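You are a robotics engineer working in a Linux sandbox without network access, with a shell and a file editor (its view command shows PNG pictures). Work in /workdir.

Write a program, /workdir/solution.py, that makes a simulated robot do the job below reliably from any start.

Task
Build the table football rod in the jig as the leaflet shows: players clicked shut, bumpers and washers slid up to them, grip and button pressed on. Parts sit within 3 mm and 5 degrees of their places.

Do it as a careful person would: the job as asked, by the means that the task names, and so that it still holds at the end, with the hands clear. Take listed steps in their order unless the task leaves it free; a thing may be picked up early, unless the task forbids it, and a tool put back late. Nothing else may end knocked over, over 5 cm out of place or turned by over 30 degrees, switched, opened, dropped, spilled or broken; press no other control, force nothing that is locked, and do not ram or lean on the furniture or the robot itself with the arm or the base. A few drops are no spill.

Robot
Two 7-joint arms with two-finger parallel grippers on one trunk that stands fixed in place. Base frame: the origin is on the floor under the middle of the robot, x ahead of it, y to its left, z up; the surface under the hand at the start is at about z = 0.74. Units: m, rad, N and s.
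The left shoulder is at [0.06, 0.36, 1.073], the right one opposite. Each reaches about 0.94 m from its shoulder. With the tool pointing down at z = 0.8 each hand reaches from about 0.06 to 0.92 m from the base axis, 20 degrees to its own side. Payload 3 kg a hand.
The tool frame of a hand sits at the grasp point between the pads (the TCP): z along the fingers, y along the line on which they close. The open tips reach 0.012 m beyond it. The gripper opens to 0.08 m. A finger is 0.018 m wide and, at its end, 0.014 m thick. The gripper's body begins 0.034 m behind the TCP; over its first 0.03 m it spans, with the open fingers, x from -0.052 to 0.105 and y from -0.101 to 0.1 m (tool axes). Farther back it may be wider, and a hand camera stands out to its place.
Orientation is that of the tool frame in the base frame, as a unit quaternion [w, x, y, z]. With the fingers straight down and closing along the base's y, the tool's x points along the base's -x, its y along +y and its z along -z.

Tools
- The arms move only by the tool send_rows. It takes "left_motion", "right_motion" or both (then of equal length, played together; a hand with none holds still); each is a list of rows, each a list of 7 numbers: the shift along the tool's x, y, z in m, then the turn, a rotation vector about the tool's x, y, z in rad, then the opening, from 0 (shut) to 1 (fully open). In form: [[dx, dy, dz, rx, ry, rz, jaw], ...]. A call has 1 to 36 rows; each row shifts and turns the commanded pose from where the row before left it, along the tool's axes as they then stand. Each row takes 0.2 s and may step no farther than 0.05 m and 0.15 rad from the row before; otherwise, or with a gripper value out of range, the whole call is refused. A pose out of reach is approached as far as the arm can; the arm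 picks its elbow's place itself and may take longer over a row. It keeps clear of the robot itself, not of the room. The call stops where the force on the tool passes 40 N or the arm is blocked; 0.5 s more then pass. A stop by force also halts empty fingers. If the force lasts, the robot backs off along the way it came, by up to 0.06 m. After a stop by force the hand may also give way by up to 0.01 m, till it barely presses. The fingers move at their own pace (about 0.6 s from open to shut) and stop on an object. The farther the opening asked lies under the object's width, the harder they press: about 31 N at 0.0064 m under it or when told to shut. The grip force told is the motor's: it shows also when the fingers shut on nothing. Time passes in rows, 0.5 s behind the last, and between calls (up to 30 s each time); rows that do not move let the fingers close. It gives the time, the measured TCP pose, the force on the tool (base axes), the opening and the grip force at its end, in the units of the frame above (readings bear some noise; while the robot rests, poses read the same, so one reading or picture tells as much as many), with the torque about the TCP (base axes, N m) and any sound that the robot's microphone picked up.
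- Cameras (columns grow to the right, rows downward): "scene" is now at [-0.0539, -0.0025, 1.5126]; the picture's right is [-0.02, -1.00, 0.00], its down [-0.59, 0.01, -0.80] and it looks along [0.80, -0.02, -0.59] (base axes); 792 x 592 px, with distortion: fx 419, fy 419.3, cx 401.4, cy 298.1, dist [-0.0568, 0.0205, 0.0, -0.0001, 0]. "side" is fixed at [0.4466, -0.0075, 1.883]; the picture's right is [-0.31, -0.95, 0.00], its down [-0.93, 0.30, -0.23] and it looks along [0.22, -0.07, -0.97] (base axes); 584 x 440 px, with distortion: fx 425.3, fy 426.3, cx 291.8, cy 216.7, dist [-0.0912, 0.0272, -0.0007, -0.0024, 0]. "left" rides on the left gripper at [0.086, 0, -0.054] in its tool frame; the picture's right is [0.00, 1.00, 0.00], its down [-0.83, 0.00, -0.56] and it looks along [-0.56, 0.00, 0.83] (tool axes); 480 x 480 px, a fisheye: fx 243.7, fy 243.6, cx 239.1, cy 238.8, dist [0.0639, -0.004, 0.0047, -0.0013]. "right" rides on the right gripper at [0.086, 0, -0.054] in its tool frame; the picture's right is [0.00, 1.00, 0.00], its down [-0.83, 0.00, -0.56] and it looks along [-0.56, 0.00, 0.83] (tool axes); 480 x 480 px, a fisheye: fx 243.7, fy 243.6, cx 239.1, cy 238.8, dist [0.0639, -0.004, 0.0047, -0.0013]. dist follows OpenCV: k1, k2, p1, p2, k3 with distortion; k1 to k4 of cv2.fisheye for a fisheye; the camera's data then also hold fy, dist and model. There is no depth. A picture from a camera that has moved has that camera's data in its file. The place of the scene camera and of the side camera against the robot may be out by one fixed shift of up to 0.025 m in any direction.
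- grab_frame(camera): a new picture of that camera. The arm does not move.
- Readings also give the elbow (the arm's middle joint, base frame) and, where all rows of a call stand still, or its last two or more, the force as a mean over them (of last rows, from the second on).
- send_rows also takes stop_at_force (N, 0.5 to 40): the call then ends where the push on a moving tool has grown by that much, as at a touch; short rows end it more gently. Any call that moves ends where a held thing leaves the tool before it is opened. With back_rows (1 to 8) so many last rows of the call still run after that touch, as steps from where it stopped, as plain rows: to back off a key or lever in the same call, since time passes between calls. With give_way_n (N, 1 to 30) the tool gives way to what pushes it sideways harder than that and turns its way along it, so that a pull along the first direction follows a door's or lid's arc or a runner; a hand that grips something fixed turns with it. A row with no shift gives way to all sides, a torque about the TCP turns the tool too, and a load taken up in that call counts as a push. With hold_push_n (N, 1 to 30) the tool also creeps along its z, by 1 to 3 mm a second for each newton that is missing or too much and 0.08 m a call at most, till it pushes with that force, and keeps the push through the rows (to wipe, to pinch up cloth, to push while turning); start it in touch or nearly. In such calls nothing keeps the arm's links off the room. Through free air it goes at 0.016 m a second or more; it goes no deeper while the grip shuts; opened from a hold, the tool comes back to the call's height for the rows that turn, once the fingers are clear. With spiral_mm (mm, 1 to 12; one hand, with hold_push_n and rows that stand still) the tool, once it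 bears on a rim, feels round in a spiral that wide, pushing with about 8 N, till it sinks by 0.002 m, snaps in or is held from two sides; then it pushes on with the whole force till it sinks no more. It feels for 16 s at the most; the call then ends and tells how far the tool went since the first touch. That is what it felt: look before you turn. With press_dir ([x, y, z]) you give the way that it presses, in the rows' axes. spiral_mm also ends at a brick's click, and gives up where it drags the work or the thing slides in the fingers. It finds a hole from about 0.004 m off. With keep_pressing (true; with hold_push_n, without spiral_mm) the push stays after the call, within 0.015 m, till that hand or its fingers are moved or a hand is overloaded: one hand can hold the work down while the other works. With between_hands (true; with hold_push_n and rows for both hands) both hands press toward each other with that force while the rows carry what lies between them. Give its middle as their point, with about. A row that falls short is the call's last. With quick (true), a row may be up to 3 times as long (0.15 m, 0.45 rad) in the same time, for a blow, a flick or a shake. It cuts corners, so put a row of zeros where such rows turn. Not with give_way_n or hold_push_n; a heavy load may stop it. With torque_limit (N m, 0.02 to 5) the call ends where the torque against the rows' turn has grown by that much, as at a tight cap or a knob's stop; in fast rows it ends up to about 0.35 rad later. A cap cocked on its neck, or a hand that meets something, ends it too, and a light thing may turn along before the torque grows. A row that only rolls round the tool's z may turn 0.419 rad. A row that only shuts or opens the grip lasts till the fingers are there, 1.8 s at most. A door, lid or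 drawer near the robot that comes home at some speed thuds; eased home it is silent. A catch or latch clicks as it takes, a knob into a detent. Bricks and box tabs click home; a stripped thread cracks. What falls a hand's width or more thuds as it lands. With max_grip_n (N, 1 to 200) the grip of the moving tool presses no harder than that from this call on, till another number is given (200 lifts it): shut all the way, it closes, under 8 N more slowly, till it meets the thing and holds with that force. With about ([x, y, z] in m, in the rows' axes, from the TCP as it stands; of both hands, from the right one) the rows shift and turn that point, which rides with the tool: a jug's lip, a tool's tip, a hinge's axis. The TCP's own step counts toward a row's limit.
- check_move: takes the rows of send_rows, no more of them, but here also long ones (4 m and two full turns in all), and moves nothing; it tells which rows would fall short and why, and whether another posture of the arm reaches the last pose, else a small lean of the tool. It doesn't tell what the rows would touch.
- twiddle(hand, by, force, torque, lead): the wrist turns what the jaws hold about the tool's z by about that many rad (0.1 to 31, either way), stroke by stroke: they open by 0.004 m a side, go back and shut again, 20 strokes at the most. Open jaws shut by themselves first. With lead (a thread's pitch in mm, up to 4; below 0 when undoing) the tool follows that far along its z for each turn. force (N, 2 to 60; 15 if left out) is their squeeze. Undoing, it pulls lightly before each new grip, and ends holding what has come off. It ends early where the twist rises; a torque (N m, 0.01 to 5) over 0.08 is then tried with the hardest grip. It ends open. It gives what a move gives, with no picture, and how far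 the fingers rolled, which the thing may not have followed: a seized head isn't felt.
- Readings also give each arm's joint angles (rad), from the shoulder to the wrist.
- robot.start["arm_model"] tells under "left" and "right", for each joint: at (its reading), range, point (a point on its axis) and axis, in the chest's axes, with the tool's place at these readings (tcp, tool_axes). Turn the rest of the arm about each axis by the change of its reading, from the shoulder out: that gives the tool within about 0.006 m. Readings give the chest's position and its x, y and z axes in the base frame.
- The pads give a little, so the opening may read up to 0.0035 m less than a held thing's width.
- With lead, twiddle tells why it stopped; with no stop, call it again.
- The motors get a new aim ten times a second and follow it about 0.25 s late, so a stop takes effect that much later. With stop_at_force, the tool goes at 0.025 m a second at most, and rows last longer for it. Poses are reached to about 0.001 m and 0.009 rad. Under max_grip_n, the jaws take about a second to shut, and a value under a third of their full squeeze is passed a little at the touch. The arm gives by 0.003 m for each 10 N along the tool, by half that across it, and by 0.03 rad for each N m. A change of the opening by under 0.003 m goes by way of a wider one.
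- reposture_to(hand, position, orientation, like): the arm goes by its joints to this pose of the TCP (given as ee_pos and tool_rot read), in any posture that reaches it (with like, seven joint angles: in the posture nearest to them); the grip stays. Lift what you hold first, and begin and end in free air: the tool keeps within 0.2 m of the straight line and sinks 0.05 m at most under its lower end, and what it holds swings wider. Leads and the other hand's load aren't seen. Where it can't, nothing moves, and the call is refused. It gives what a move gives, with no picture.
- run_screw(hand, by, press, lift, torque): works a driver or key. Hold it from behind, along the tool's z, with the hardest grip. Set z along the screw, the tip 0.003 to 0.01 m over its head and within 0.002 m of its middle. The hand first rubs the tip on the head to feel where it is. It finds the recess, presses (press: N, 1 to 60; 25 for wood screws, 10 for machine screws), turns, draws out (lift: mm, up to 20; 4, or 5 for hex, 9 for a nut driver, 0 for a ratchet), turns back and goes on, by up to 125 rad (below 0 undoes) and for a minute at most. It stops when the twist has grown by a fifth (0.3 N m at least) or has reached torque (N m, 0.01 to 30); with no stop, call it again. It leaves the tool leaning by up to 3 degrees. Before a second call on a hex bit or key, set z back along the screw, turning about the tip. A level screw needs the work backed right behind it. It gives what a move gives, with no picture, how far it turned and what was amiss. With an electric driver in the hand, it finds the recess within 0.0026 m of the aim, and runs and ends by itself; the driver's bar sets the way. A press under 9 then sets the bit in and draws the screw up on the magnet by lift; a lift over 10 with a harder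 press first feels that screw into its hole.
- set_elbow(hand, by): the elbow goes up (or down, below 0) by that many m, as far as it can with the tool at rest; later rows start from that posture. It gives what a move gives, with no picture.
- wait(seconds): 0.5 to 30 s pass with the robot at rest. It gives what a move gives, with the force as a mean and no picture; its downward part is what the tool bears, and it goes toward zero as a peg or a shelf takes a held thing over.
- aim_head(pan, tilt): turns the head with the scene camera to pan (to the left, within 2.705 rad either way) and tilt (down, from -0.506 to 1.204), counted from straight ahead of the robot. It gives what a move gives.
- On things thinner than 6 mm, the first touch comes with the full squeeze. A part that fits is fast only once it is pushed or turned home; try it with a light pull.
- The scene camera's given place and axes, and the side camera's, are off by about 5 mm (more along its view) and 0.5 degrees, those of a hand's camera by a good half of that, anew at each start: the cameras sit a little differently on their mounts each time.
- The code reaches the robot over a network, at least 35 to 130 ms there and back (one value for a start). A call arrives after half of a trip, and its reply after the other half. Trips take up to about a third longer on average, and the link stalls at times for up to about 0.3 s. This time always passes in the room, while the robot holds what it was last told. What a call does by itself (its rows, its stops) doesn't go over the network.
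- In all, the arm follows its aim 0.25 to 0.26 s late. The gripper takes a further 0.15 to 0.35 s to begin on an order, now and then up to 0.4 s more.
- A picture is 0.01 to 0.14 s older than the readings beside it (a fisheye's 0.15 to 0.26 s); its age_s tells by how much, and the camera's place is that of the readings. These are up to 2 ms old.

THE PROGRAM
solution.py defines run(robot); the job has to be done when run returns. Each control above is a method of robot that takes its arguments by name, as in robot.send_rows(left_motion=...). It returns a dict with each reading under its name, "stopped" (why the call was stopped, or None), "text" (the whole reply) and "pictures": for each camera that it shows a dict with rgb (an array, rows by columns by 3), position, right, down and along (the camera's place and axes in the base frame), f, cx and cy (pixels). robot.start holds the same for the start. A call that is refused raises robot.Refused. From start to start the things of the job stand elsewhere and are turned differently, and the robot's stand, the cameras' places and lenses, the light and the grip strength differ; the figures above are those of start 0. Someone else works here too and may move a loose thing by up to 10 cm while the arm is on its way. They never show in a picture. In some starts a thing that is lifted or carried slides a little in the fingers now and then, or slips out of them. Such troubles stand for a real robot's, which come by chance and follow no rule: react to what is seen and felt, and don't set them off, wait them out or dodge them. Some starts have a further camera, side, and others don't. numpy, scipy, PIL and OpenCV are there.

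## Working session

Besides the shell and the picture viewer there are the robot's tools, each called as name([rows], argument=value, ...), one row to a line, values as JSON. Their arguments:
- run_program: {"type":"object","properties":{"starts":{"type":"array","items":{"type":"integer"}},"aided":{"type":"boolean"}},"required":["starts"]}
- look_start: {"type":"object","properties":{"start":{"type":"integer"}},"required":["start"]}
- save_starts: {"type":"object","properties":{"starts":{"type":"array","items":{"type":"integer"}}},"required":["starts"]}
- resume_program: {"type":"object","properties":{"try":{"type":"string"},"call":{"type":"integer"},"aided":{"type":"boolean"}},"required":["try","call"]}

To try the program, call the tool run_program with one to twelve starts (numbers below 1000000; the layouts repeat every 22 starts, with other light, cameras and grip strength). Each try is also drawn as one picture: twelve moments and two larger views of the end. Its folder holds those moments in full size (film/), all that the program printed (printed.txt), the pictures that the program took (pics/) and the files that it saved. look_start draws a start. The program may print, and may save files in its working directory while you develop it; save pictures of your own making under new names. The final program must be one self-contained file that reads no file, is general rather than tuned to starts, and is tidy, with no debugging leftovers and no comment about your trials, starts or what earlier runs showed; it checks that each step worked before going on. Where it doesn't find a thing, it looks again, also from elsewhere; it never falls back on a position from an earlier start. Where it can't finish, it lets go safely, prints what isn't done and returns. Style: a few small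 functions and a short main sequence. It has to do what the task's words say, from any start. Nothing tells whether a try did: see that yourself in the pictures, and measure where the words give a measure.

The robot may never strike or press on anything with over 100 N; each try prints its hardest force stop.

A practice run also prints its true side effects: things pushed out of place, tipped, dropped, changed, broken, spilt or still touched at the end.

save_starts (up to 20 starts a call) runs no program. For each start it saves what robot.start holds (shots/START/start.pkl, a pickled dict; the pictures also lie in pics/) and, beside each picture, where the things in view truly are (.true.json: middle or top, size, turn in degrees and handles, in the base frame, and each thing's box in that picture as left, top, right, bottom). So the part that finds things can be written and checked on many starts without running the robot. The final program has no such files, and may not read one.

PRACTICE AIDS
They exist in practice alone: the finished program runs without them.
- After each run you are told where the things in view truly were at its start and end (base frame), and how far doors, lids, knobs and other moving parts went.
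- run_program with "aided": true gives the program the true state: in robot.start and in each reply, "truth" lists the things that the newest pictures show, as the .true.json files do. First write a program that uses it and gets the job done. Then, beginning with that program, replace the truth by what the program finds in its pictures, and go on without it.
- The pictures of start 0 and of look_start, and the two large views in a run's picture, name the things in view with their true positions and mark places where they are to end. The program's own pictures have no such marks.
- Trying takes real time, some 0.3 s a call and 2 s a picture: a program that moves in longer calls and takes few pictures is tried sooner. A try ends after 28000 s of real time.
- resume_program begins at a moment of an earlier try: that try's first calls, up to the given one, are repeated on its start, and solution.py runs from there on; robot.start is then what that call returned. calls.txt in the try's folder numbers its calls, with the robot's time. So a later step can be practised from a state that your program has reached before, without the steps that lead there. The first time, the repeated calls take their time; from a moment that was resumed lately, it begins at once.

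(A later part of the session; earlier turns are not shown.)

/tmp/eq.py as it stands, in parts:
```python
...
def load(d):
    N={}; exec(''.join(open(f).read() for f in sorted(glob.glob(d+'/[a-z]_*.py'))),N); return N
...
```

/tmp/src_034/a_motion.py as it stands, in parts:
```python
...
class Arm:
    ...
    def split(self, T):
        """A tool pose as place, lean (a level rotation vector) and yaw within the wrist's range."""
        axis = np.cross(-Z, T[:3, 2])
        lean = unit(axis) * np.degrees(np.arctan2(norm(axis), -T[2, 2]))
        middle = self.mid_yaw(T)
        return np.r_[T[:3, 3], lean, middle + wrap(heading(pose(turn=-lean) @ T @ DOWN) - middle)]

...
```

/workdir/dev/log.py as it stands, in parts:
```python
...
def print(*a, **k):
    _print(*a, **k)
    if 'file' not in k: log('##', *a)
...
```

```bash
cd /workdir && cat src/a_motion.py src/f_job.py
```

```text
"""Builds the table football rod in its jig with two arms, guided by the hand cameras and by feel.

Lengths are in mm, angles in degrees and poses 4 x 4 matrices in the base frame.
"""
import contextlib
import functools
import itertools
from collections import namedtuple

import cv2
import numpy as np
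from scipy.spatial.transform import Rotation

X, Y, Z = np.eye(3)


class Trouble(Exception):
    """A step did not work."""


# ---------------------------------------------------------------- poses

def pose(place=(0, 0, 0), turn=(0, 0, 0)):
    """The pose with this place and rotation vector."""
    T = np.eye(4)
    T[:3, :3], T[:3, 3] = Rotation.from_rotvec(np.radians(turn)).as_matrix(), place
    return T


def shift(x=0.0, y=0.0, z=0.0):
    return pose((x, y, z))


def spin(axis, degrees):
    return pose(turn=axis * degrees)


def raised(T, by):
    return shift(z=by) @ T


def inv(T):
    return np.linalg.inv(T)


def apply(T, points):
    return np.asarray(points) @ T[:3, :3].T + T[:3, 3]


def turn_of(T):
    return np.degrees(Rotation.from_matrix(T[:3, :3]).as_rotvec())


def moved(T, by, turn=(0, 0, 0)):
    """T shifted and turned about its own origin, both in base axes."""
    return pose(T[:3, 3] + by, turn) @ pose(-T[:3, 3]) @ T


def heading(T):
    return np.degrees(np.arctan2(T[1, 0], T[0, 0]))


def wrap(degrees):
    return (degrees + 180) % 360 - 180


def norm(v):
    return np.linalg.norm(v, axis=-1)


def unit(v):
    return v / (norm(v)[..., None] + 1e-12)


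def close(A, B, distance, angle):
    return norm((A - B)[:3, 3]) < distance and norm(turn_of(inv(A) @ B)) < angle


DOWN = spin(Y, 180)


def hand(x=0.0, y=0.0, z=0.0, yaw=0.0, lean=0.0):
    """A tool pose with the fingers down, turned by yaw and then leaning so that they point ahead."""
    return shift(x, y, z) @ spin(Y, -lean) @ spin(Z, yaw) @ DOWN


# ---------------------------------------------------------------- the arms

CAMERA = shift(86, 0, -54) @ spin(Y, -34.23) @ spin(Z, 90)


class Arm:
    """One arm: its last reading, its aim and opening, its camera's mount, its load and the load's pose in the hand."""

    def __init__(self, robot, name):
        self.robot, self.name, self.mount = robot, name, CAMERA
        self.side = 1 if name == 'left' else -1
        self.shoulder = 1000 * (np.array(robot.start['chest position']) + robot.start['arm_model'][name]['point'][0])
        self.load, self.held, self.snapped, self.popped, self.missed = None, None, False, False, []
        self.read(robot.start)
        self.aim, self.opening = self.pose, self.width

    def read(self, reply):
        """Takes in the readings of a reply, and whether a snap or a pop was heard."""
        w, x, y, z = reply[self.name + '_tool_rot']
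        turn = np.degrees(Rotation.from_quat([x, y, z, w]).as_rotvec())
        self.pose = pose(1000 * np.array(reply[self.name + '_ee_pos']), turn)
        self.width = 1000 * reply[self.name + '_width']
        sounds = reply['text'].partition('heard:')[2].split('\n')[0]
        self.snapped = (self.snapped or 'snap' in sounds) and 'pop' not in sounds.rpartition('snap')[2]
        self.popped |= 'pop' in sounds
        self.reply = reply

    @property
    def down(self):
        """The direction straight down, in the axes of the aim."""
        return (-self.aim[2, :3]).tolist()

    def unwind(self):
        """Goes back to the first posture where the upper arm has wound round, and leaves the tool where it is."""
        joints = self.name + '_joint angles'
        if abs(self.reply[joints][2]) > 1.1:
            place, turn = self.reply[self.name + '_ee_pos'], self.reply[self.name + '_tool_rot']
            self.read(self.robot.reposture_to(hand=self.name, position=place, orientation=turn,
                                              like=self.robot.start[joints]))
            self.aim = self.pose

    def mid_yaw(self, T):
        """The yaw at which the last wrist joint stands in the middle of its range."""
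        out = T[:3, 3] - 207 * T[:3, 2] - self.shoulder
        return np.degrees(np.arctan2(out[1], out[0])) - 45 * self.side

    def split(self, T):
        """A tool pose as place, lean (a level rotation vector) and yaw within the wrist's range."""
        axis = np.cross(-Z, T[:3, 2])
        lean = unit(axis) * np.degrees(np.arctan2(norm(axis), -T[2, 2]))
        middle = self.mid_yaw(T)
        return np.r_[T[:3, 3], lean, middle + wrap(heading(pose(turn=-lean) @ T @ DOWN) - middle)]

    def stretch(self, T):
        """How far the wrist is from the shoulder at this tool pose."""
        out = T[:3, 3] - 207 * T[:3, 2] - self.shoulder
        along = out @ T[:3, 2]
        return np.hypot(along, norm(out - along * T[:3, 2]) - 88)

    def reaches(self, T):
        return self.stretch(T) < 714 and abs(self.split(T)[6] - self.mid_yaw(T)) < 155

    def strain(self, T):
        """The cost of a pose near the end of the arm's reach, or near one at which it has failed."""
        failures = sum(close(T, missed, 150, 25) for missed in self.missed)
        return np.interp(self.stretch(T), [680, 704, 714], [0, 1.6, 8]) + 10 * failures


def leg(starts, goals, step):
    """Poses along straight lines, equally many for each arm."""
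    ends = {arm: (arm.split(starts[arm]), arm.split(goal)) for arm, goal in goals.items()}
    ways = [b - a for a, b in ends.values()]
    rows = max(max(norm(way[:3]) / step, (norm(way[3:6]) + abs(way[6])) / 8) for way in ways)
    return {arm: [pose(s[:3], s[3:6]) @ spin(Z, s[6]) @ DOWN for s in np.linspace(a, b, int(rows) + 2)[1:]]
            for arm, (a, b) in ends.items()}


def play(paths, **options):
    """Sends each arm through its list of poses. Returns why it stopped early, or None."""
    for first in range(0, len(next(iter(paths.values()))), 36):
        motion = {}
        for arm, path in paths.items():
            rows = motion[arm.name + '_motion'] = []
            for T in path[first:first + 36]:
                step, arm.aim = inv(arm.aim) @ T, T
                rows.append(np.r_[step[:3, 3] / 1000, np.radians(turn_of(step)), min(arm.opening / 80, 1)].tolist())
        reply = arm.robot.send_rows(**motion, **options)
        cut = reply['stopped'] or ('out of reach' if 'out of reach' in reply['text'] else None)
        for arm, path in paths.items():
            arm.read(reply)
            if cut == 'out of reach':
                arm.missed.append(path[-1])
            if cut or 'hold_push_n' in options:
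                arm.aim = arm.pose
        if cut:
            return cut
    return None


def move(*stages, step=40, rest=0, **options):
    """Moves through stages, each a dict of arm: pose, then stands still for some rows."""
    paths = {arm: [arm.aim] for arm in stages[0]}
    for goals in stages:
        for arm, poses in leg({arm: path[-1] for arm, path in paths.items()}, goals, step).items():
            paths[arm] += poses + poses[-1:]
    return play({arm: path[1:] + path[-1:] * rest for arm, path in paths.items()}, **options)


def go(*stages, **options):
    """A move that has to get to its end."""
    cut = move(*stages, **options)
    if cut:
        raise Trouble(cut)


def towards(goals, gain=1.0):
    """The aims that make up for so much of the way from the measured poses to the goals."""
    return {arm: moved(arm.aim, gain * (goal - arm.pose)[:3, 3], gain * turn_of(goal @ inv(arm.pose)))
            for arm, goal in goals.items()}


def settle(goals, within=0.6):
    """Corrects the aims until the measured poses are within so many mm and degrees of the goals."""
    for gain in 1.0, 0.6, 0.5:
        if not all(close(arm.pose, goal, within, within) for arm, goal in goals.items()):
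            go(towards(goals, gain))


def creep(goals, way, force, stride=4, step=1):
    """Comes to the goals along a straight way, correcting the aims at each stride. Returns whether the tools bore."""
    for share in np.linspace(1, 0, int(np.ceil(norm(way) / stride)) + 1):
        poses = {arm: moved(goal, -share * way) for arm, goal in goals.items()}
        if all(move(towards(poses), step=step, stop_at_force=force) for _ in range(2)):
            return True
    return False


def set_jaws(arms, opening):
    """Opens or shuts the fingers and waits for them."""
    for arm in arms:
        arm.opening = opening
    return play({arm: [arm.aim] * 6 for arm in arms})


# ---------------------------------------------------------------- handling parts

def take(bench, part, tools, width):
    """Lowers the open hands to their tool poses, grips a part of this width and lifts it a little."""
    bench.travel({arm: raised(tool, 25) for arm, tool in tools.items()})
    creep(tools, -25 * Z, 6, 9, 3)
    if any((arm.pose - tool)[2, 3] > 3.5 for arm, tool in tools.items()):
        for arm, tool in tools.items():
            arm.missed.append(tool)
        raise Trouble(f'the fingers met something on the way to the {part.kind.name}')
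    settle(tools, 0.8)
    set_jaws(tools, 0)
    if not all(-4 < arm.width - width < 0.8 for arm in tools):
        raise Trouble(f'the fingers did not close on the {part.kind.name}')
    for arm, tool in tools.items():
        centred = shift(y=-(inv(arm.pose) @ tool)[1, 3])
        arm.load, arm.held, arm.snapped = part, centred @ inv(arm.pose) @ part.pose, False
    go({arm: raised(arm.aim, 25) for arm in tools}, step=8, stop_at_force=20)


def slide(bench, part, hop):
    """Presses the shut fingers on a shell and draws it over the table."""
    arm, tool = hop.arm, hop.start @ hop.grasp.tool
    bench.travel({arm: raised(tool, 8)})
    move({arm: raised(tool, -4)}, step=2, stop_at_force=2)
    path = leg({arm: arm.aim}, {arm: moved(arm.aim, (hop.end - hop.start)[:3, 3])}, 6)
    play(path, hold_push_n=4, press_dir=arm.down)
    part.pose = moved(part.pose, (arm.pose - tool)[:3, 3] * [1, 1, 0])
    go({arm: raised(arm.aim, 25)})


def measure_in_hand(arm):
    """Measures how the load has sunk and tipped in the fingers. What shows poorly is left to the sense of touch."""
    view, kind = View(arm), arm.load.kind
    across = view.tool[:3, 1]
    level = unit(np.cross(across, Z))
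    slack = [0.5, 0.5, 4, 0.4, 4 if kind in SHELLS else 2 if kind is GRIP else 0.3, 0.4]
    T, share = refit(kind, [view], view.tool @ arm.held, slack, np.c_[level, across, np.cross(level, across)])
    if share > 0.8 * kind.least:
        arm.held = inv(view.tool) @ T
    elif kind in SHELLS and fit(kind.outline, [view], view.tool @ arm.held, [0.5] * 6, (2,))[1] < 0.25:
        raise Trouble(f'the {kind.name} has slipped in the fingers')


def lower(arms, goal):
    """Lowers the load to a pose until it bears. Returns how far above that pose it stopped."""
    tools = {arm: goal @ inv(arm.held) for arm in arms}
    go({arm: raised(tool, 16) for arm, tool in tools.items()}, step=10)
    creep({arm: raised(tool, -4) for arm, tool in tools.items()}, -20 * Z, 5, 5, 2)
    return max((arm.pose - tool)[2, 3] for arm, tool in tools.items())


def let_go(arms, opening):
    """Opens the fingers and lifts them clear."""
    for arm in arms:
        if arm.load:
            arm.load.pose, arm.load = arm.pose @ arm.held, None
    set_jaws(arms, opening)
    go({arm: raised(arm.aim, 25) for arm in arms}, step=10, rest=1)


def set_down(bench, part, hop):
    """Carries a held part to the place on the table where its hop ends."""
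    bench.travel({hop.arm: raised(hop.end @ inv(hop.arm.held), 30)})
    measure_in_hand(hop.arm)
    if lower([hop.arm], hop.end) > 6:
        raise Trouble(f'something is in the way of the {part.kind.name}')
    let_go([hop.arm], hop.grasp.opening)
    part.pose = bench.rested(part.kind, part.pose)


def advance(bench, part, path, later=()):
    """Closes in on a part, looking and planning anew on the way, and makes its next hop.

    A hop to a place on the table is completed. The last hop is returned with the part still in the hand.
    """
    views = []
    for height in 70, 25:
        hop, last = route(bench, part, path, later)
        hop.arm.opening = hop.grasp.opening
        bench.travel({hop.arm: raised(hop.start @ hop.grasp.tool, height)})
        views.append(View(hop.arm))
        if not bench.locate(part, views):
            bench.find_again(part, views[-1:])
            return None
    hop, last = route(bench, part, path, later)
    hop.arm.opening, part.pose = hop.grasp.opening, hop.start
    if last and later:
        return hop
    if not hop.grasp.width:
        slide(bench, part, hop)
        return None
    take(bench, part, {hop.arm: hop.start @ hop.grasp.tool}, hop.grasp.width)
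    if last:
        return hop
    set_down(bench, part, hop)
    return None


def prospects(bench, kind, path, later=()):
    """The loose parts of a kind that can be handled, the easiest first, each with whether one hop seats it."""
    found = []
    for part in bench.loose(kind):
        with contextlib.suppress(Trouble):
            hop, last = route(bench, part, path, later)
            found.append((hop.cost + 10 * (not last) + norm((part.pose - path[-1])[:3, 3]) / 100, part, last))
    return [(part, last) for _, part, last in sorted(found, key=lambda prospect: prospect[0])]


def handiest(bench, kind, path):
    """The loose part of a kind that is easiest to bring to a seat."""
    if not bench.loose(kind):
        raise Trouble(f'no {kind.name} is to be seen')
    return next((part for part, _ in prospects(bench, kind, path)), bench.loose(kind)[0])


def fetch(bench, part, path):
    """Gets a part into a hand that can take it along the path into its seat."""
    for _ in range(5):
        hop = advance(bench, part, path)
        if hop:
            return hop
    raise Trouble(f'the {part.kind.name} cannot be gripped properly')


def is_seated(bench, arm, part, seat):
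    """Looks at a part from where the hand is and from higher up. Returns whether it shows close to its seat."""
    views = [View(arm)]
    go({arm: raised(arm.aim, 35)}, rest=1)
    part.pose = seat
    return bench.locate(part, views + [View(arm)]) and close(part.pose, seat, 3 if part.seat is None else 8, 3.5)


def recover(bench):
    """Puts down what is still held, near where it was taken, and lifts the hands clear."""
    carriers = [arm for arm in bench.arms if arm.load and arm.width > 5]
    if carriers:
        goal = carriers[0].load.pose
        try:
            if not close(carriers[0].pose @ carriers[0].held, goal, 6, 10):
                bench.travel({arm: raised(goal @ inv(arm.held), 25) for arm in carriers})
                lower(carriers, goal)
        except Trouble as trouble:
            print(f'While putting the {carriers[0].load.kind.name} back: {trouble}')
    for arm in bench.arms:
        arm.opening, arm.load = max(arm.opening, min(arm.width + 14, 80)), None
    play({arm: [arm.aim] * 6 for arm in bench.arms})
    move({arm: raised(arm.aim, max(950 - arm.aim[2, 3], 0)) for arm in bench.arms}, step=15)


# ---------------------------------------------------------------- the leaflet's steps

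# The offsets at which a fit is felt for, one after the other.
FEELERS = (0, 0), (0, 1.5), (0, -1.5), (1.5, 0), (-1.5, 0), (0, 3.5), (0, -3.5), (2, 2), (-2, -2), (2, -2), (-2, 2)


def touch(bench, kind, grasps, path):
    """The best hop on which the fingers follow a mounted part along a path."""
    hops = holds(Relief(bench.jig), itertools.product(bench.arms, grasps), kind, path)
    if not hops:
        raise Trouble(f'the {kind.name} is out of reach')
    return hops[0]


def lay_in(bench, kind, seat):
    """Fetches a shell and lowers it into its seat, feeling round for the way in if it sticks."""
    part = handiest(bench, kind, [seat])
    hop = fetch(bench, part, [seat])
    arm = hop.arm
    bench.travel({arm: raised(seat @ inv(arm.held), 30)})
    measure_in_hand(arm)
    if bench.relief().overlap(apply(seat @ inv(arm.held), gripper(hop.grasp.opening))) > 2.5:
        arm.missed.append(seat @ hop.grasp.tool)
        raise Trouble(f'the {kind.name} has slid too far in the fingers')
    if lower([arm], seat) > 2 or kind is STRIPED and not arm.snapped:
        play({arm: [arm.aim] * 3}, hold_push_n=10 if kind is STRIPED else 4, spiral_mm=3, press_dir=arm.down)
    part.seat, part.snapped = seat if arm.snapped else None, arm.snapped
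    let_go([arm], hop.grasp.opening)
    if not is_seated(bench, arm, part, seat) and not arm.snapped:
        raise Trouble(f'the {kind.name} has not gone home')
    part.seat = seat
    return part


def press_shut(bench, part):
    """Presses on the chest of a striped shell with the shut fingertips."""
    _, arm, press, seat, _ = touch(bench, STRIPED, PRESSES, [part.seat])
    arm.opening = 50
    bench.travel({arm: raised(seat @ press.tool, 25)})
    if not is_seated(bench, arm, part, seat):
        part.seat = None
        raise Trouble('a striped shell has come off')
    set_jaws([arm], 0)
    go({arm: raised(seat @ press.tool, 8)}, step=15)
    bears = creep({arm: raised(seat @ press.tool, -8)}, -16 * Z, 12, 8, 2)
    part.snapped = bears and (arm.pose - seat @ press.tool)[2, 3] < 2
    go({arm: raised(arm.aim, 25)})
    if not part.snapped:
        raise Trouble('a player does not shut')


def seat_shell(bench, kind, seat):
    """Lays a pegged shell into its nest, or snaps a striped one onto it."""
    part = bench.mounted_at(seat) or lay_in(bench, kind, seat)
    if kind is STRIPED and not part.snapped:
        press_shut(bench, part)


def clear_rod_ends(bench, seats):
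    """Moves striped shells out of places where the gripper will have no room once the rod is in."""
    later = [(ROD, rod_seat(bench))] + [(STRIPED, raised(seat, -13)) for seat in seats]
    for _ in range(8):
        awkward = [part for part, last in prospects(bench, STRIPED, seats[1:2], later) if not last]
        if not awkward:
            return
        advance(bench, awkward[0], seats[1:2], later)


def rod_seat(bench):
    return bench.jig @ shift(y=-345)


def rod_grasp(bench, arm, rod):
    """The most upright way for an arm to hold its end of the rod, at both ends of the rod's way."""
    relief = bench.relief(rod)
    for lean, pitch in sorted(itertools.product(range(10, 40, 5), (0, 10, 20)), key=sum):
        slant = spin(Y, -lean) @ spin(X, -pitch * arm.side)
        grasp = shift(y=327 + 302 * arm.side) @ slant @ hand(0, 0, 2, -90 * arm.side)
        if all(relief.admits(arm, T @ grasp, 30) for T in (rod.pose, rod_seat(bench))):
            return grasp
    raise Trouble('there is no room to grip the rod')


def seat_rod(bench):
    """Lifts the rod with both hands and lays it into the shells, the pegs in its holes."""
    if not bench.loose(ROD):
        raise Trouble('the rod is not to be seen')
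    rod, seat, arms, views = bench.loose(ROD)[0], rod_seat(bench), bench.arms, []
    grasps = {arm: rod_grasp(bench, arm, rod) for arm in arms}
    bench.right.opening = bench.left.opening = 30
    for height in 70, 25:
        bench.travel({arm: raised(rod.pose @ grasps[arm], height) for arm in arms})
        views.append(View(bench.right))
        if not bench.locate(rod, views):
            raise Trouble('the rod is not where it was')
    take(bench, rod, {arm: rod.pose @ grasps[arm] for arm in arms}, 14)
    bench.travel({arm: raised(seat @ inv(arm.held), 25) for arm in arms})
    if all(lower(arms, seat @ shift(x, y)) > 2.5 for x, y in FEELERS[:5]):
        raise Trouble('the pegs have not found the holes in the rod')
    let_go(arms, 30)
    if not is_seated(bench, bench.right, rod, seat):
        raise Trouble('the rod does not lie in the shells')
    rod.seat = seat


def thread(arm, entry, depth):
    """Feels for the rod's end with the load. Returns whether that slid on till it snapped or was depth past entry."""
    for x, z in FEELERS:
        line = entry @ shift(x, 0, z)
        move({arm: line @ shift(y=-4) @ inv(arm.held)}, step=4, stop_at_force=8)
        creep({arm: line @ shift(y=depth) @ inv(arm.held)}, (depth + 4) * line[:3, 1], 8)
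        if arm.snapped or arm.width < 5 or (inv(entry) @ arm.pose @ arm.held)[1, 3] > depth - 4:
            return arm.snapped or arm.width > 5
    move({arm: entry @ shift(y=-4) @ inv(arm.held)}, step=4, stop_at_force=8)
    return False


def put_on(bench, kind, entry, seat):
    """Fetches a round part and puts it onto the rod: a ring just over the end, grip and button all the way."""
    depth = norm((seat - entry)[:3, 3]) + 5 if kind in PRESSED else 16 + 2 * kind.high[1]
    path = [entry, entry @ shift(y=depth)]
    part = handiest(bench, kind, path)
    hop = fetch(bench, part, path)
    arm, rolled = hop.arm, hop.end @ shift(y=-depth)
    for _ in range(2):
        bench.travel({arm: moved(rolled @ shift(y=-12), -30 * X) @ inv(arm.held)})
        measure_in_hand(arm)
        if thread(arm, rolled, depth):
            part.seat = seat
            let_go([arm], 46)
            part.snapped = arm.snapped
            return part
        if arm.width < 5:
            break
    raise Trouble(f'the {kind.name} does not go onto the rod')


def shortfall(part):
    """How far a round part on the rod is from its seat."""
    return -(inv(part.seat) @ part.pose)[1, 3]


def fork(bench, part):
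    """The hop on which the fingers, forked round the rod, come up behind a round part and follow it to its seat."""
    grasp = Grasp(0, shift(y=part.kind.low[1] - 9.5) @ hand(0, 0, 4, 90), 0, 10 if part.kind is BUTTON else 20, False)
    return touch(bench, part.kind, [grasp], [part.seat @ shift(y=-max(shortfall(part), 0) - 8), part.seat])


def push_home(bench, part, beyond):
    """Pushes a round part along the rod, slowly at the last, until it bears or is so far beyond its seat."""
    _, arm, grasp, start, end = fork(bench, part)
    arm.opening, arm.snapped, way = grasp.opening + 12, False, end[:3, 1]
    near, goal = end @ shift(y=-8) @ grasp.tool, end @ shift(y=beyond) @ grasp.tool
    bench.travel({arm: raised(start @ grasp.tool, 25)})
    if creep({arm: start @ grasp.tool}, -25 * Z, 5, 13, 4):
        raise Trouble(f'the fingers met something behind the {part.kind.name}')
    set_jaws([arm], grasp.opening)
    bears = creep({arm: near}, (near - start @ grasp.tool)[:3, 3], 8, 20, 4)
    if not bears and not creep({arm: goal}, (8 + beyond) * way, 8):
        settle({arm: goal})
    part.pose, part.snapped = arm.pose @ inv(grasp.tool), part.snapped or arm.snapped
    go({arm: moved(arm.aim, -5 * way)}, step=5)
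    let_go([arm], 46)


def seat_round(bench, kind, seat, lead):
    """Puts a bumper, a washer, the grip or the button on from a place lead mm before its seat, and sees it home."""
    entry = seat @ shift(y=-lead)
    part = bench.mounted_at(seat) or put_on(bench, kind, entry, seat)
    if shortfall(part) > 4 or kind in PRESSED and not part.snapped:
        push_home(bench, part, 9 * (kind in PRESSED))
    for tolerance in 1, 1.5, 2, 2.5:
        hop = fork(bench, part)
        hop.arm.opening = 46
        bench.travel({hop.arm: raised(hop.end @ hop.grasp.tool, 25)})
        if not is_seated(bench, hop.arm, part, seat):
            part.pose = entry
            push_home(bench, part, 9)
            if shortfall(part) < -6:
                part.seat = None
                raise Trouble(f'the {kind.name} is not on the rod')
        if shortfall(part) < tolerance:
            return
        push_home(bench, part, 0)
    raise Trouble(f'the {kind.name} does not go home')


def leaflet(bench):
    """The steps in their order, as (what, function, arguments)."""
    ends = {'right': (bench.jig, 370), 'left': (bench.jig @ spin(Z, 180), 300)}
    tops = {name: bench.jig @ shift(0, y, 6.5) for name, y in NESTS.items()}
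    rings = [(f'{name} {kind.name}', seat_round, kind, end @ shift(0, -place, -0.6), length - place + kind.high[1] + 8)
             for kind, place in ((BUMPER, 199), (WASHER, 214.5)) for name, (end, length) in ends.items()]
    return [*((f'{name} pegged shell', seat_shell, PEGGED, raised(top, -13)) for name, top in tops.items()),
            ('room for the rod', clear_rod_ends, list(tops.values())), ('rod', seat_rod),
            *((f'{name} striped shell', seat_shell, STRIPED, top) for name, top in tops.items()), *rings,
            ('grip', seat_round, GRIP, bench.jig @ shift(y=-373), 53),
            ('button', seat_round, BUTTON, bench.jig @ shift(y=-427), 16),
            *((f'last check of the {what}', *step) for what, *step in rings[:1:-1])]


def persist(bench, what, step, *arguments):
    """Does a step. After a trouble it frees the hands, looks over the table and tries again."""
    for attempt in range(6):
        try:
            if attempt:
                bench.park(*bench.arms)
                bench.survey()
            step(bench, *arguments)
            return True
        except (Trouble, bench.right.robot.Refused) as trouble:
            print(f'{what}: {trouble}')
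            recover(bench)
    return False


def have_sprung(bench):
    """Whether something was heard to pop open since the last call. No player counts as shut after that."""
    popped = any(arm.popped for arm in bench.arms)
    bench.right.popped = bench.left.popped = False
    for part in bench.parts:
        part.snapped &= not (popped and part.kind is STRIPED)
    return popped


def build(bench):
    """Works through the leaflet. Returns the steps that are not done."""
    steps = leaflet(bench)
    players = [step for step in steps if step[2:3] == (STRIPED,)]
    while steps and persist(bench, *steps[0]):
        steps = (players if have_sprung(bench) else []) + steps[1:]
    return [step[0] for step in steps]


def run(robot):
    """Surveys the bench, builds the rod and takes the hands away."""
    bench = Bench(robot)
    undone = build(bench) if persist(bench, 'survey', Bench.survey) else ['every step']
    persist(bench, 'parking', Bench.park, *bench.arms)
    print('Not done: ' + ', '.join(undone) if undone else 'The rod is built.')
```

```bash
cd /workdir && cat src/e_bench.py && cat dev/build.sh dev/log.py
```

```text
# ---------------------------------------------------------------- the bench

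TABLE_HEIGHT = 740
# Two rounds of hand poses (x, y on the hand's own side, z, yaw) for looking over the table.
LOOKOUTS = [[(700, 170, 1000, 0), (700, 500, 1000, 0)],
            [(750, 100, 950, -150), (740, 420, 950, -150), (620, 40, 930, 0), (620, 330, 930, 0)]]
# Yaw, lean, roll and distance of the close views of a nest.
NEST_VIEWS = (0, 25, 0, 90), (50, 16, 15, 60), (-70, 0, -15, 60), (-130, 20, 20, 70), (-180, 5, 0, 50)


class Part:
    """A part as last seen. Once it is mounted it has a seat, and is neither searched for nor lifted again."""

    def __init__(self, kind, T):
        self.kind, self.pose, self.seat, self.snapped = kind, T, None, False


class Bench:
    """The arms, the jig and the parts."""

    def __init__(self, robot):
        self.arms = self.right, self.left = Arm(robot, 'right'), Arm(robot, 'left')
        self.jig, self.ready, self.parts, self.views, self.bare = None, False, [], [], None
        self.lookouts, self.front = itertools.cycle(LOOKOUTS), 0

    @property
    def table(self):
        return self.jig[2, 3] - 53

    def loose(self, kind):
        return [part for part in self.parts if part.kind is kind and part.seat is None]

    def mounted_at(self, seat):
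        return next((part for part in self.parts if part.seat is seat), None)

    def others(self, part=None):
        lying = [p for p in self.parts if p is not part and all(p is not arm.load for arm in self.arms)]
        return [(p.kind, p.pose if p.seat is None else p.seat) for p in lying]

    def relief(self, without=None, later=()):
        return Relief(self.jig, [*self.others(without), *later], self.front)

    def is_bare(self, points):
        """Whether the last survey showed the table, or a shell lying on it, at all these points."""
        x, y = np.clip((points[:, :2] - [400, -900]) / 5 + 0.5, 0, [119, 359]).astype(int).T
        return self.bare[x, y].all()

    def rested(self, kind, T):
        """A measured pose, made exact where the part plainly lies in a stance, in the tray or in the rack."""
        on_jig = inv(self.jig) @ T
        if kind in RINGS + PRESSED and (abs(on_jig[:3, 3] - [-170, 0, -31]) < [10, 200, 8]).all():
            return self.jig @ shift(np.clip(on_jig[0, 3], -172.5, -167), on_jig[1, 3], -53) @ kind.stances[0]
        if kind is ROD and abs(wrap(2 * heading(on_jig))) < 16:
            T = pose(T[:3, 3], Z * heading(self.jig))
        stances = [pose((*T[:2, 3], self.table), Z * heading(T)) @ stance for stance in kind.stances]
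        if kind in SHELLS and T[2, 3] < stances[0][2, 3]:
            return stances[0]
        likely = stances if kind in RINGS + PRESSED else stances[:1]
        return next((stance for stance in likely if close(T, stance, 3.5, 3 if kind in SHELLS else 25)), T)

    def pinned(self, kind, T, views):
        """The pose at rest, with its place on the table measured anew."""
        return fit(kind.outline, views, self.rested(kind, T), [3, 3, 0.01, 0.01, 0.01, 0.01], (4, 3, 2))[0]

    def travel(self, goals):
        """Takes hands to their goals, high enough over everything, after parking the other hand."""
        for arm in self.arms:
            if arm not in goals and not close(arm.aim, parked(arm), 30, 30):
                self.park(arm)
        self.glide(goals)

    def park(self, *arms):
        """Takes hands out to their own sides, high up."""
        self.glide({arm: parked(arm) for arm in arms})
        for arm in arms:
            arm.unwind()

    def clearance(self, arm, path):
        """By how much a path has to be raised for the hand and its load to pass well over everything."""
        if self.jig is None or close(raised(arm.aim, (path[-1] - arm.aim)[2, 3]), path[-1], 8, 8):
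            return 0
        below = apply(arm.held, underside(arm.load.kind)) if arm.load else gripper(arm.opening)
        swept = np.vstack([apply(T, np.vstack([gripper(arm.width), below])) for T in [arm.aim] + path])
        return max(self.relief().overlap(swept) + (15 if arm.load else 35), 0)

    def glide(self, goals):
        """Takes hands to their goals, by way of a greater height where that is needed."""
        rise = max(self.clearance(arm, path) for arm, path in leg({arm: arm.aim for arm in goals}, goals, 15).items())
        detour = [{arm: raised(arm.aim, rise) for arm in goals}, {arm: raised(T, rise) for arm, T in goals.items()}]
        go(*(detour if rise else []), goals, rest=1)

    def look_round(self, lookouts):
        """Pictures of the table from both hands, which take turns in the middle."""
        views = []
        for pair in zip(lookouts, lookouts[::-1]):
            self.travel({arm: hand(x, y * arm.side, z, yaw * arm.side) for arm, (x, y, z, yaw) in zip(self.arms, pair)})
            views += [View(arm) for arm in self.arms]
        return views

    def find_jig(self):
        """Finds the jig, and from close views of its nests also how the cameras sit on the hands."""
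        for T in search(JIG, self.views, TABLE_HEIGHT, 1):
            self.jig, views = pose(T[:3, 3], Z * heading(T)), []
            for arm, (yaw, lean, roll, back) in itertools.product(self.arms, NEST_VIEWS):
                nest = self.jig @ shift(-25, 170 * arm.side, -13) @ spin(X, roll * arm.side)
                self.travel({arm: nest @ hand(yaw=yaw * arm.side, lean=lean) @ shift(z=-back)})
                views.append(View(arm))
            self.jig, share = fit(jig_outline, views, self.jig, [10, 10, 10, 0.02, 0.02, 2], (12, 9, 6, 4, 3, 2, 2, 2),
                                  calibrate=self.arms)
            self.ready = share > 0.6

    def take_stock(self, least):
        """Finds the loose parts in the survey's pictures, and where the table is bare."""
        hints = {kind: [part.pose for part in self.loose(kind)] for kind in KIT}
        self.parts = [part for part in self.parts if part.seat is not None]
        for kind, count in KIT.items():
            missing = count - sum(part.kind is kind for part in self.parts)
            found = search(kind, self.views, self.table, missing, self.others(), hints[kind], least)
            self.parts += [Part(kind, self.pinned(kind, T, self.views)) for T in found]
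        cells = np.moveaxis(np.mgrid[400:1000:5, -900:900:5, self.table:self.table + 1], 0, -1)[:, :, 0]
        self.bare = np.any([view.shades_at(cells)[BLUE] > 0.3 for view in self.views]
                           + [inside(kind, T, cells, 15) for kind, T in self.others() if kind in SHELLS], 0)
        self.front = 390 + 5 * np.argmax(self.bare.sum(1) > 50)

    def survey(self):
        """Looks over the whole table, and again from elsewhere if the jig or a part is missing."""
        self.views = []
        for least in SURE, 0:
            self.views += self.look_round(next(self.lookouts))
            if not self.ready:
                self.find_jig()
            if self.ready:
                self.take_stock(least)
            if len(self.parts) == sum(KIT.values()):
                return
        if not self.ready:
            raise Trouble('the jig is not to be seen')

    def locate(self, part, views):
        """Measures a part in close pictures. Returns whether it showed in them."""
        kind, on_rod = part.kind, part.seat is not None and part.kind not in SHELLS
        tilt, least = 2 if kind in SHELLS else 0.3, kind.least * (0.7 if on_rod else 1)
        slack = [1, 5, 0.3, 0.3, 0.3, 1] if on_rod else [5, 5, 4, tilt, tilt, 0.05 if kind is ROD else 6]
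        T, share = refit(kind, views, part.pose, slack)
        latest = fit(kind.outline, views[-1:], T, [0.1] * 6, (2,))[1]
        if share < least or latest < 0.75 * least or mistaken(kind, views, T):
            return False
        part.pose = self.pinned(kind, T, views)
        return True

    def find_again(self, part, views):
        """Searches close pictures for a part that has rolled off or been moved."""
        found = search(part.kind, views, self.table, 1, self.others(part))
        if not found:
            raise Trouble(f'the {part.kind.name} is not where it was')
        part.pose = self.pinned(part.kind, found[0], views)


def parked(arm):
    return hand(650, 560 * arm.side, 1000)


#!/bin/sh
cd /workdir; cat src/[a-z]_*.py dev/log.py > solution.py; python3 -m pyflakes solution.py 2>/dev/null; python3 -c "import ast;ast.parse(open('solution.py').read())"

# ---- debug layer (not part of the final program)
import pickle, time as _time
np.set_printoptions(precision=1, suppress=True, linewidth=200)
DBG = False
_views, _log, _calls, _t0 = [0], open('log.txt', 'w'), [0], _time.time()
def vec(T): return np.r_[T[:3, 3], turn_of(T)]
def log(*a): print(*a, file=_log, flush=True)
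_print = print
Arm.force = property(lambda a: np.array(a.reply[a.name + "_ft_force"]))
def print(*a, **k):
    _print(*a, **k)
    if 'file' not in k: log('##', *a)
_view_init = View.__init__
class _Cam:
    def __init__(self, robot): self.robot = robot
    def grab_frame(self, camera):
        self.reply = self.robot.grab_frame(camera=camera); return self.reply
_truth = [None]
def _logged_view(self, arm):
    robot = arm.robot; arm.robot = cam = _Cam(robot)
    _view_init(self, arm); arm.robot = robot; _calls[0] += 1
    pic = dict(cam.reply['pictures'][arm.name])
    for k in (arm.name + '_ee_pos', arm.name + '_tool_rot', arm.name + '_width'): pic[k] = arm.reply[k]
    pic['truth'], pic['hand'], pic['mount'], pic['held'] = cam.reply.get('truth'), arm.name, arm.mount, arm.held
    self.name, self.truth = f'v{_views[0]:03d}', pic['truth']; _views[0] += 1
    pic['rgb'] = cv2.imencode('.png', np.asarray(pic['rgb']))[1]
    pickle.dump(pic, open(self.name + '.pkl', 'wb'))
View.__init__ = _logged_view
_play = play
def play(paths, **o):
    cut = _play(paths, **o); _calls[0] += (len(next(iter(paths.values()))) + 35) // 36
    for a in paths:
        heard = a.reply['text'].partition('heard:')[2].split('\n')[0]
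        if cut == 'out of reach': log('   q', a.name[0], np.degrees(a.reply[a.name + '_joint angles']).round(), [l[:200] for l in a.reply['text'].split('\n') if 'out of reach' in l and a.name in l])
        if cut or heard or 'hold_push_n' in o:
            log(f'   c{_calls[0]} t{a.reply["time_s"]:.0f}', a.name[0], a.pose[:3, 3], f'w{a.width:.1f} F', a.force, {k[:6]: v for k, v in o.items() if k != 'press_dir'}, ('STOP' if 'as much as was asked' in cut else cut[:260]) if cut else '', heard[:60])
    return cut
def _err(kind, T, view):
    if not view.truth: return ''
    c = apply(T, (kind.low + kind.high) / 2); m = [t for t in view.truth if kind.name.split()[0] in t['name']]
    if not m: return 'no truth'
    m = min(m, key=lambda t: norm(np.array(t['centre']) * 1000 - c)); e = c - np.array(m['centre']) * 1000; e[2] += 2.5 * (kind is PEGGED)
    return f'err {e} ' + (f'{wrap(heading(T) - m["yaw"] - 90):.1f}' if kind in SHELLS else '') + f' tilt {m.get("tilt")}'
_refit, _search, _in_search = refit, search, [0]
def refit(kind, views, guess, slack, axes=np.eye(3)):
    T, q = _refit(kind, views, guess, slack, axes)
    if not _in_search[0]:
        log('  fit', kind.name[:6], [v.name for v in views], f'q{q:.2f}', T[:3, 3], 'd', np.r_[(T - guess)[:3, 3] @ axes, turn_of(T @ inv(guess)) @ axes], _err(kind, T, views[-1]))
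        pickle.dump((kind.name, [v.name for v in views], guess, slack, axes, T, q), open('fits.pkl', 'ab'))
    return T, q
def search(kind, views, table, count, known=(), hints=(), least=0):
    _in_search[0] = 1; F = _search(kind, views, table, count, known, hints, least); _in_search[0] = 0
    if count: log('  search', kind.name[:6], views[0].name, len(views), len(F), '/', count, *[np.r_[T[:3, 3], heading(T)].round() for T in F])
    return F
_verify = verify
def verify(*a):
    was = _in_search[0]; _in_search[0] = 1; r = _verify(*a); _in_search[0] = was; return r
_route, _last = route, [None]
def route(bench, part, path, later=()):
    hop, last = _route(bench, part, path, later); _last[0] = hop, last; return hop, last
def _wrap(name, before=None, after=None):
    f = globals()[name]
    def g(*a, **k):
        if before: before(*a, **k)
        r = f(*a, **k)
        if after: after(r, *a, **k)
        return r
    globals()[name] = g
def _hop(*a):
    if _last[0]:
        h, last = _last[0]; log('  hop', h.arm.name, 'last' if last else 'via', f'cost {h.cost:.1f} open {h.grasp.opening}', h.arm.split(h.start @ h.grasp.tool).round(), '->', h.arm.split(h.end @ h.grasp.tool).round())
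_wrap('take', _hop); _wrap('slide', _hop)
_wrap('thread', None, lambda r, a, e, d: log(f'  thread {r}', (inv(e) @ a.pose @ a.held)[:3, 3], f'of {d:.1f}'))
_wrap('creep', None, lambda r, g, way, *a: [log(f'   creep c{_calls[0]}', arm.name[0], way, r, 'off', (arm.pose - T)[:3, 3], f'w{arm.width:.1f} F', arm.force) for arm, T in g.items()])
_wrap('lower', None, lambda r, *a: log(f'  gap {r:.1f}'))
_wrap('persist', lambda b, what, *a: log(f'== {what} (call {_calls[0]}, real {_time.time() - _t0:.0f}s)', *[np.degrees(x.reply[x.name + '_joint angles']).round().astype(int) for x in b.arms]))
_wrap('leaflet', lambda b: (log('jig', vec(b.jig), *[vec(inv(CAMERA) @ a.mount) for a in b.arms]), pickle.dump((b.jig, {a.name: a.mount for a in b.arms}), open('cal.pkl', 'wb'))))
_unwind = Arm.unwind
def _logged_unwind(a):
    q = np.degrees(a.reply[a.name + '_joint angles']).round(); _unwind(a)
    if abs(q[2]) > 63: _calls[0] += 1; log('## unwound', a.name, q, np.degrees(a.reply[a.name + '_joint angles']).round(), a.pose[:3, 3])
Arm.unwind = _logged_unwind
_dumps = [0]
def _dump(b, *a):
    pickle.dump(([(p.kind.name, p.pose, p.seat) for p in b.parts], b.bare, [v.name for v in b.views]), open(f'state{_dumps[0]}.pkl', 'wb')); log(f'  state{_dumps[0]}'); _dumps[0] += 1
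_wrap('recover', _dump)
```

```bash
cd /workdir && python - <<'E'
import json,glob,os,numpy as np
calls={int(l.split()[0]):l.split()[1] for l in open('runs/034_start303/calls.txt')}
for f in sorted(glob.glob('runs/034_start303/pics/*.json')):
    n=int(os.path.basename(f)[:3])
    if 330<n<600:
        d=json.load(open(f)); print(os.path.basename(f), calls.get(n), np.round(np.array(d['position'])*1000), np.round(d['along'],2))
E
```

```text
339_left.json 553.0 [705. 240. 886.] [ 0.56 -0.01 -0.83]
341_left.json 556.6 [704. 240. 922.] [ 0.56 -0.01 -0.83]
345_right.json 563.0 [ 636. -150.  893.] [ 0.07  0.56 -0.82]
347_right.json 566.1 [ 633. -150.  848.] [ 0.07  0.56 -0.82]
356_right.json 578.5 [ 779. -418.  853.] [ 0.    0.56 -0.83]
397_right.json 646.0 [ 805. -237.  875.] [ 0.07  0.56 -0.82]
399_right.json 648.6 [ 805. -237.  910.] [ 0.07  0.56 -0.82]
403_left.json 653.4 [632. 117. 892.] [ 0.07  0.56 -0.82]
405_left.json 657.4 [632. 117. 848.] [ 0.07  0.56 -0.82]
415_left.json 670.2 [780. 489. 852.] [ 0.   -0.56 -0.83]
454_left.json 781.0 [809. 375. 876.] [ 0.   -0.56 -0.83]
456_left.json 785.0 [809. 375. 911.] [ 0.   -0.56 -0.83]
459_right.json 794.5 [ 637. -202.  890.] [ 0.07  0.57 -0.82]
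461_right.json 796.9 [ 636. -202.  846.] [ 0.07  0.57 -0.82]
475_right.json 823.8 [ 826. -144. 1004.] [-0.49  0.28 -0.83]
476_left.json 825.4 [531. 328. 984.] [ 0.56  0.   -0.83]
478_right.json 828.1 [ 815. -463. 1005.] [-0.49  0.28 -0.83]
479_left.json 830.4 [531.  38. 983.] [ 0.56  0.   -0.83]
481_right.json 836.4 [535. -40. 982.] [ 0.56 -0.   -0.83]
482_left.json 838.6 [ 812.  461. 1005.] [-0.49 -0.28 -0.83]
484_right.json 844.6 [ 535. -330.  983.] [ 0.56 -0.   -0.83]
485_left.json 849.4 [ 822.  140. 1004.] [-0.49 -0.28 -0.83]
488_right.json 852.5 [ 614. -170. 1053.] [ 0.56 -0.   -0.83]
489_left.json 852.6 [ 612.  500. 1055.] [ 0.56 -0.   -0.83]
491_right.json 857.6 [ 616. -501. 1054.] [ 0.56 -0.   -0.83]
492_left.json 857.7 [ 610.  168. 1052.] [ 0.56 -0.   -0.83]
495_left.json 860.8 [633. 169. 891.] [ 0.08  0.57 -0.82]
498_left.json 895.9 [633. 169. 847.] [ 0.08  0.57 -0.82]
509_left.json 942.2 [767.  -2. 843.] [-0.56  0.01 -0.83]
522_right.json 970.2 [772.  -2. 881.] [-0.56 -0.   -0.83]
524_right.json 973.6 [773.  -4. 835.] [-0.57 -0.   -0.82]
537_right.json 999.0 [ 825. -145. 1004.] [-0.49  0.29 -0.83]
538_left.json 999.0 [533. 329. 983.] [ 0.57  0.   -0.82]
540_right.json 1026.6 [ 815. -464. 1005.] [-0.49  0.29 -0.83]
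541_left.json 1026.7 [533.  39. 985.] [ 0.57  0.   -0.82]
544_right.json 1029.7 [534. -41. 983.] [ 0.56 -0.   -0.83]
545_left.json 1029.8 [ 813.  464. 1005.] [-0.48 -0.29 -0.83]
547_right.json 1065.3 [ 534. -330.  984.] [ 0.56  0.   -0.83]
548_left.json 1065.3 [ 823.  143. 1006.] [-0.48 -0.29 -0.83]
550_right.json 1070.4 [ 613. -170. 1053.] [ 0.56  0.   -0.83]
551_left.json 1075.1 [ 612.  500. 1054.] [ 0.57  0.01 -0.82]
553_right.json 1077.5 [ 613. -501. 1053.] [ 0.56  0.   -0.83]
554_left.json 1079.0 [ 612.  169. 1054.] [ 0.57  0.01 -0.82]
558_right.json 1093.1 [ 677. -310.  861.] [ 0.72  0.   -0.69]
560_right.json 1093.9 [ 676. -311.  816.] [ 0.72  0.   -0.69]
583_right.json 1130.3 [ 825. -145. 1004.] [-0.49  0.28 -0.83]
584_left.json 1131.3 [532. 329. 982.] [ 0.57  0.01 -0.82]
586_right.json 1134.7 [ 815. -462. 1004.] [-0.49  0.28 -0.83]
587_left.json 1136.3 [534.  39. 981.] [ 0.57  0.01 -0.82]
589_right.json 1139.7 [534. -41. 982.] [ 0.57  0.   -0.82]
590_left.json 1141.7 [ 812.  464. 1004.] [-0.48 -0.29 -0.83]
592_right.json 1145.1 [ 535. -330.  982.] [ 0.57  0.   -0.82]
593_left.json 1146.7 [ 823.  144. 1003.] [-0.48 -0.29 -0.83]
595_right.json 1148.8 [ 614. -172. 1053.] [ 0.56  0.   -0.83]
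596_left.json 1150.4 [ 611.  499. 1053.] [ 0.57  0.   -0.82]
598_right.json 1154.2 [ 615. -501. 1053.] [ 0.56  0.   -0.83]
599_left.json 1155.2 [ 612.  170. 1053.] [ 0.57  0.   -0.82]
```

```bash
cd /workdir && python - <<'E'
import cv2,numpy as np
ims=[]
for n in ['461_right','475_right','478_right','484_right','491_right','553_right']:
    im=cv2.imread(f'runs/034_start303/pics/{n}.png'); cv2.putText(im,n,(10,25),0,0.7,(0,255,255),2); ims.append(im)
cv2.imwrite('/tmp/m303.png',np.vstack([np.hstack(ims[:3]),np.hstack(ims[3:])]))
E
sed -n 455,476p runs/034_start303/calls.txt | tr '\n' ';'; echo; sed -n 520,585p runs/034_start303/calls.txt | tr '\n' ';'
```

```text
455 783.2 s send_rows;456 785.0 s send_rows;457 792.8 s send_rows;458 794.4 s send_rows;459 794.5 s grab_frame;460 795.7 s send_rows;461 796.9 s send_rows;462 798.3 s send_rows;463 799.7 s send_rows;464 801.1 s send_rows;465 802.3 s send_rows;466 803.5 s send_rows;467 805.7 s send_rows;468 807.3 s send_rows;469 813.9 s send_rows;470 819.5 s send_rows;471 819.6 s grab_frame;472 821.1 s send_rows;473 821.2 s grab_frame;474 822.5 s send_rows;475 823.8 s send_rows;476 825.4 s send_rows;
520 967.3 s send_rows;521 968.7 s send_rows;522 970.2 s send_rows;523 971.5 s send_rows;524 973.6 s send_rows;525 977.0 s send_rows;526 979.6 s send_rows;527 982.8 s reposture_to;528 987.6 s send_rows;529 987.7 s grab_frame;530 988.0 s grab_frame;531 990.8 s send_rows;532 990.9 s grab_frame;533 991.1 s grab_frame;534 995.9 s send_rows;535 996.0 s grab_frame;536 996.1 s grab_frame;537 999.0 s send_rows;538 999.0 s grab_frame;539 999.2 s grab_frame;540 1026.6 s send_rows;541 1026.7 s grab_frame;542 1026.8 s grab_frame;543 1029.6 s send_rows;544 1029.7 s grab_frame;545 1029.8 s grab_frame;546 1062.8 s send_rows;547 1065.3 s send_rows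;548 1065.3 s grab_frame;549 1070.3 s send_rows;550 1070.4 s grab_frame;551 1075.1 s send_rows;552 1076.1 s send_rows;553 1077.5 s send_rows;554 1079.0 s send_rows;555 1080.4 s send_rows;556 1082.8 s send_rows;557 1084.6 s send_rows;558 1093.1 s send_rows;559 1093.8 s send_rows;560 1093.9 s grab_frame;561 1095.2 s send_rows;562 1096.2 s send_rows;563 1097.5 s send_rows;564 1099.0 s send_rows;565 1100.4 s send_rows;566 1101.8 s send_rows;567 1102.9 s send_rows;568 1105.3 s send_rows;569 1106.9 s send_rows;570 1111.0 s send_rows;571 1111.1 s grab_frame;572 1113.0 s send_rows;573 1113.0 s grab_frame;574 1114.4 s send_rows;575 1115.3 s send_rows;576 1116.7 s send_rows;577 1118.2 s send_rows;578 1119.6 s send_rows;579 1121.8 s send_rows;580 1123.5 s send_rows;581 1127.8 s send_rows;582 1127.9 s grab_frame;583 1130.3 s send_rows;584 1131.3 s send_rows;585 1132.9 s send_rows;
```

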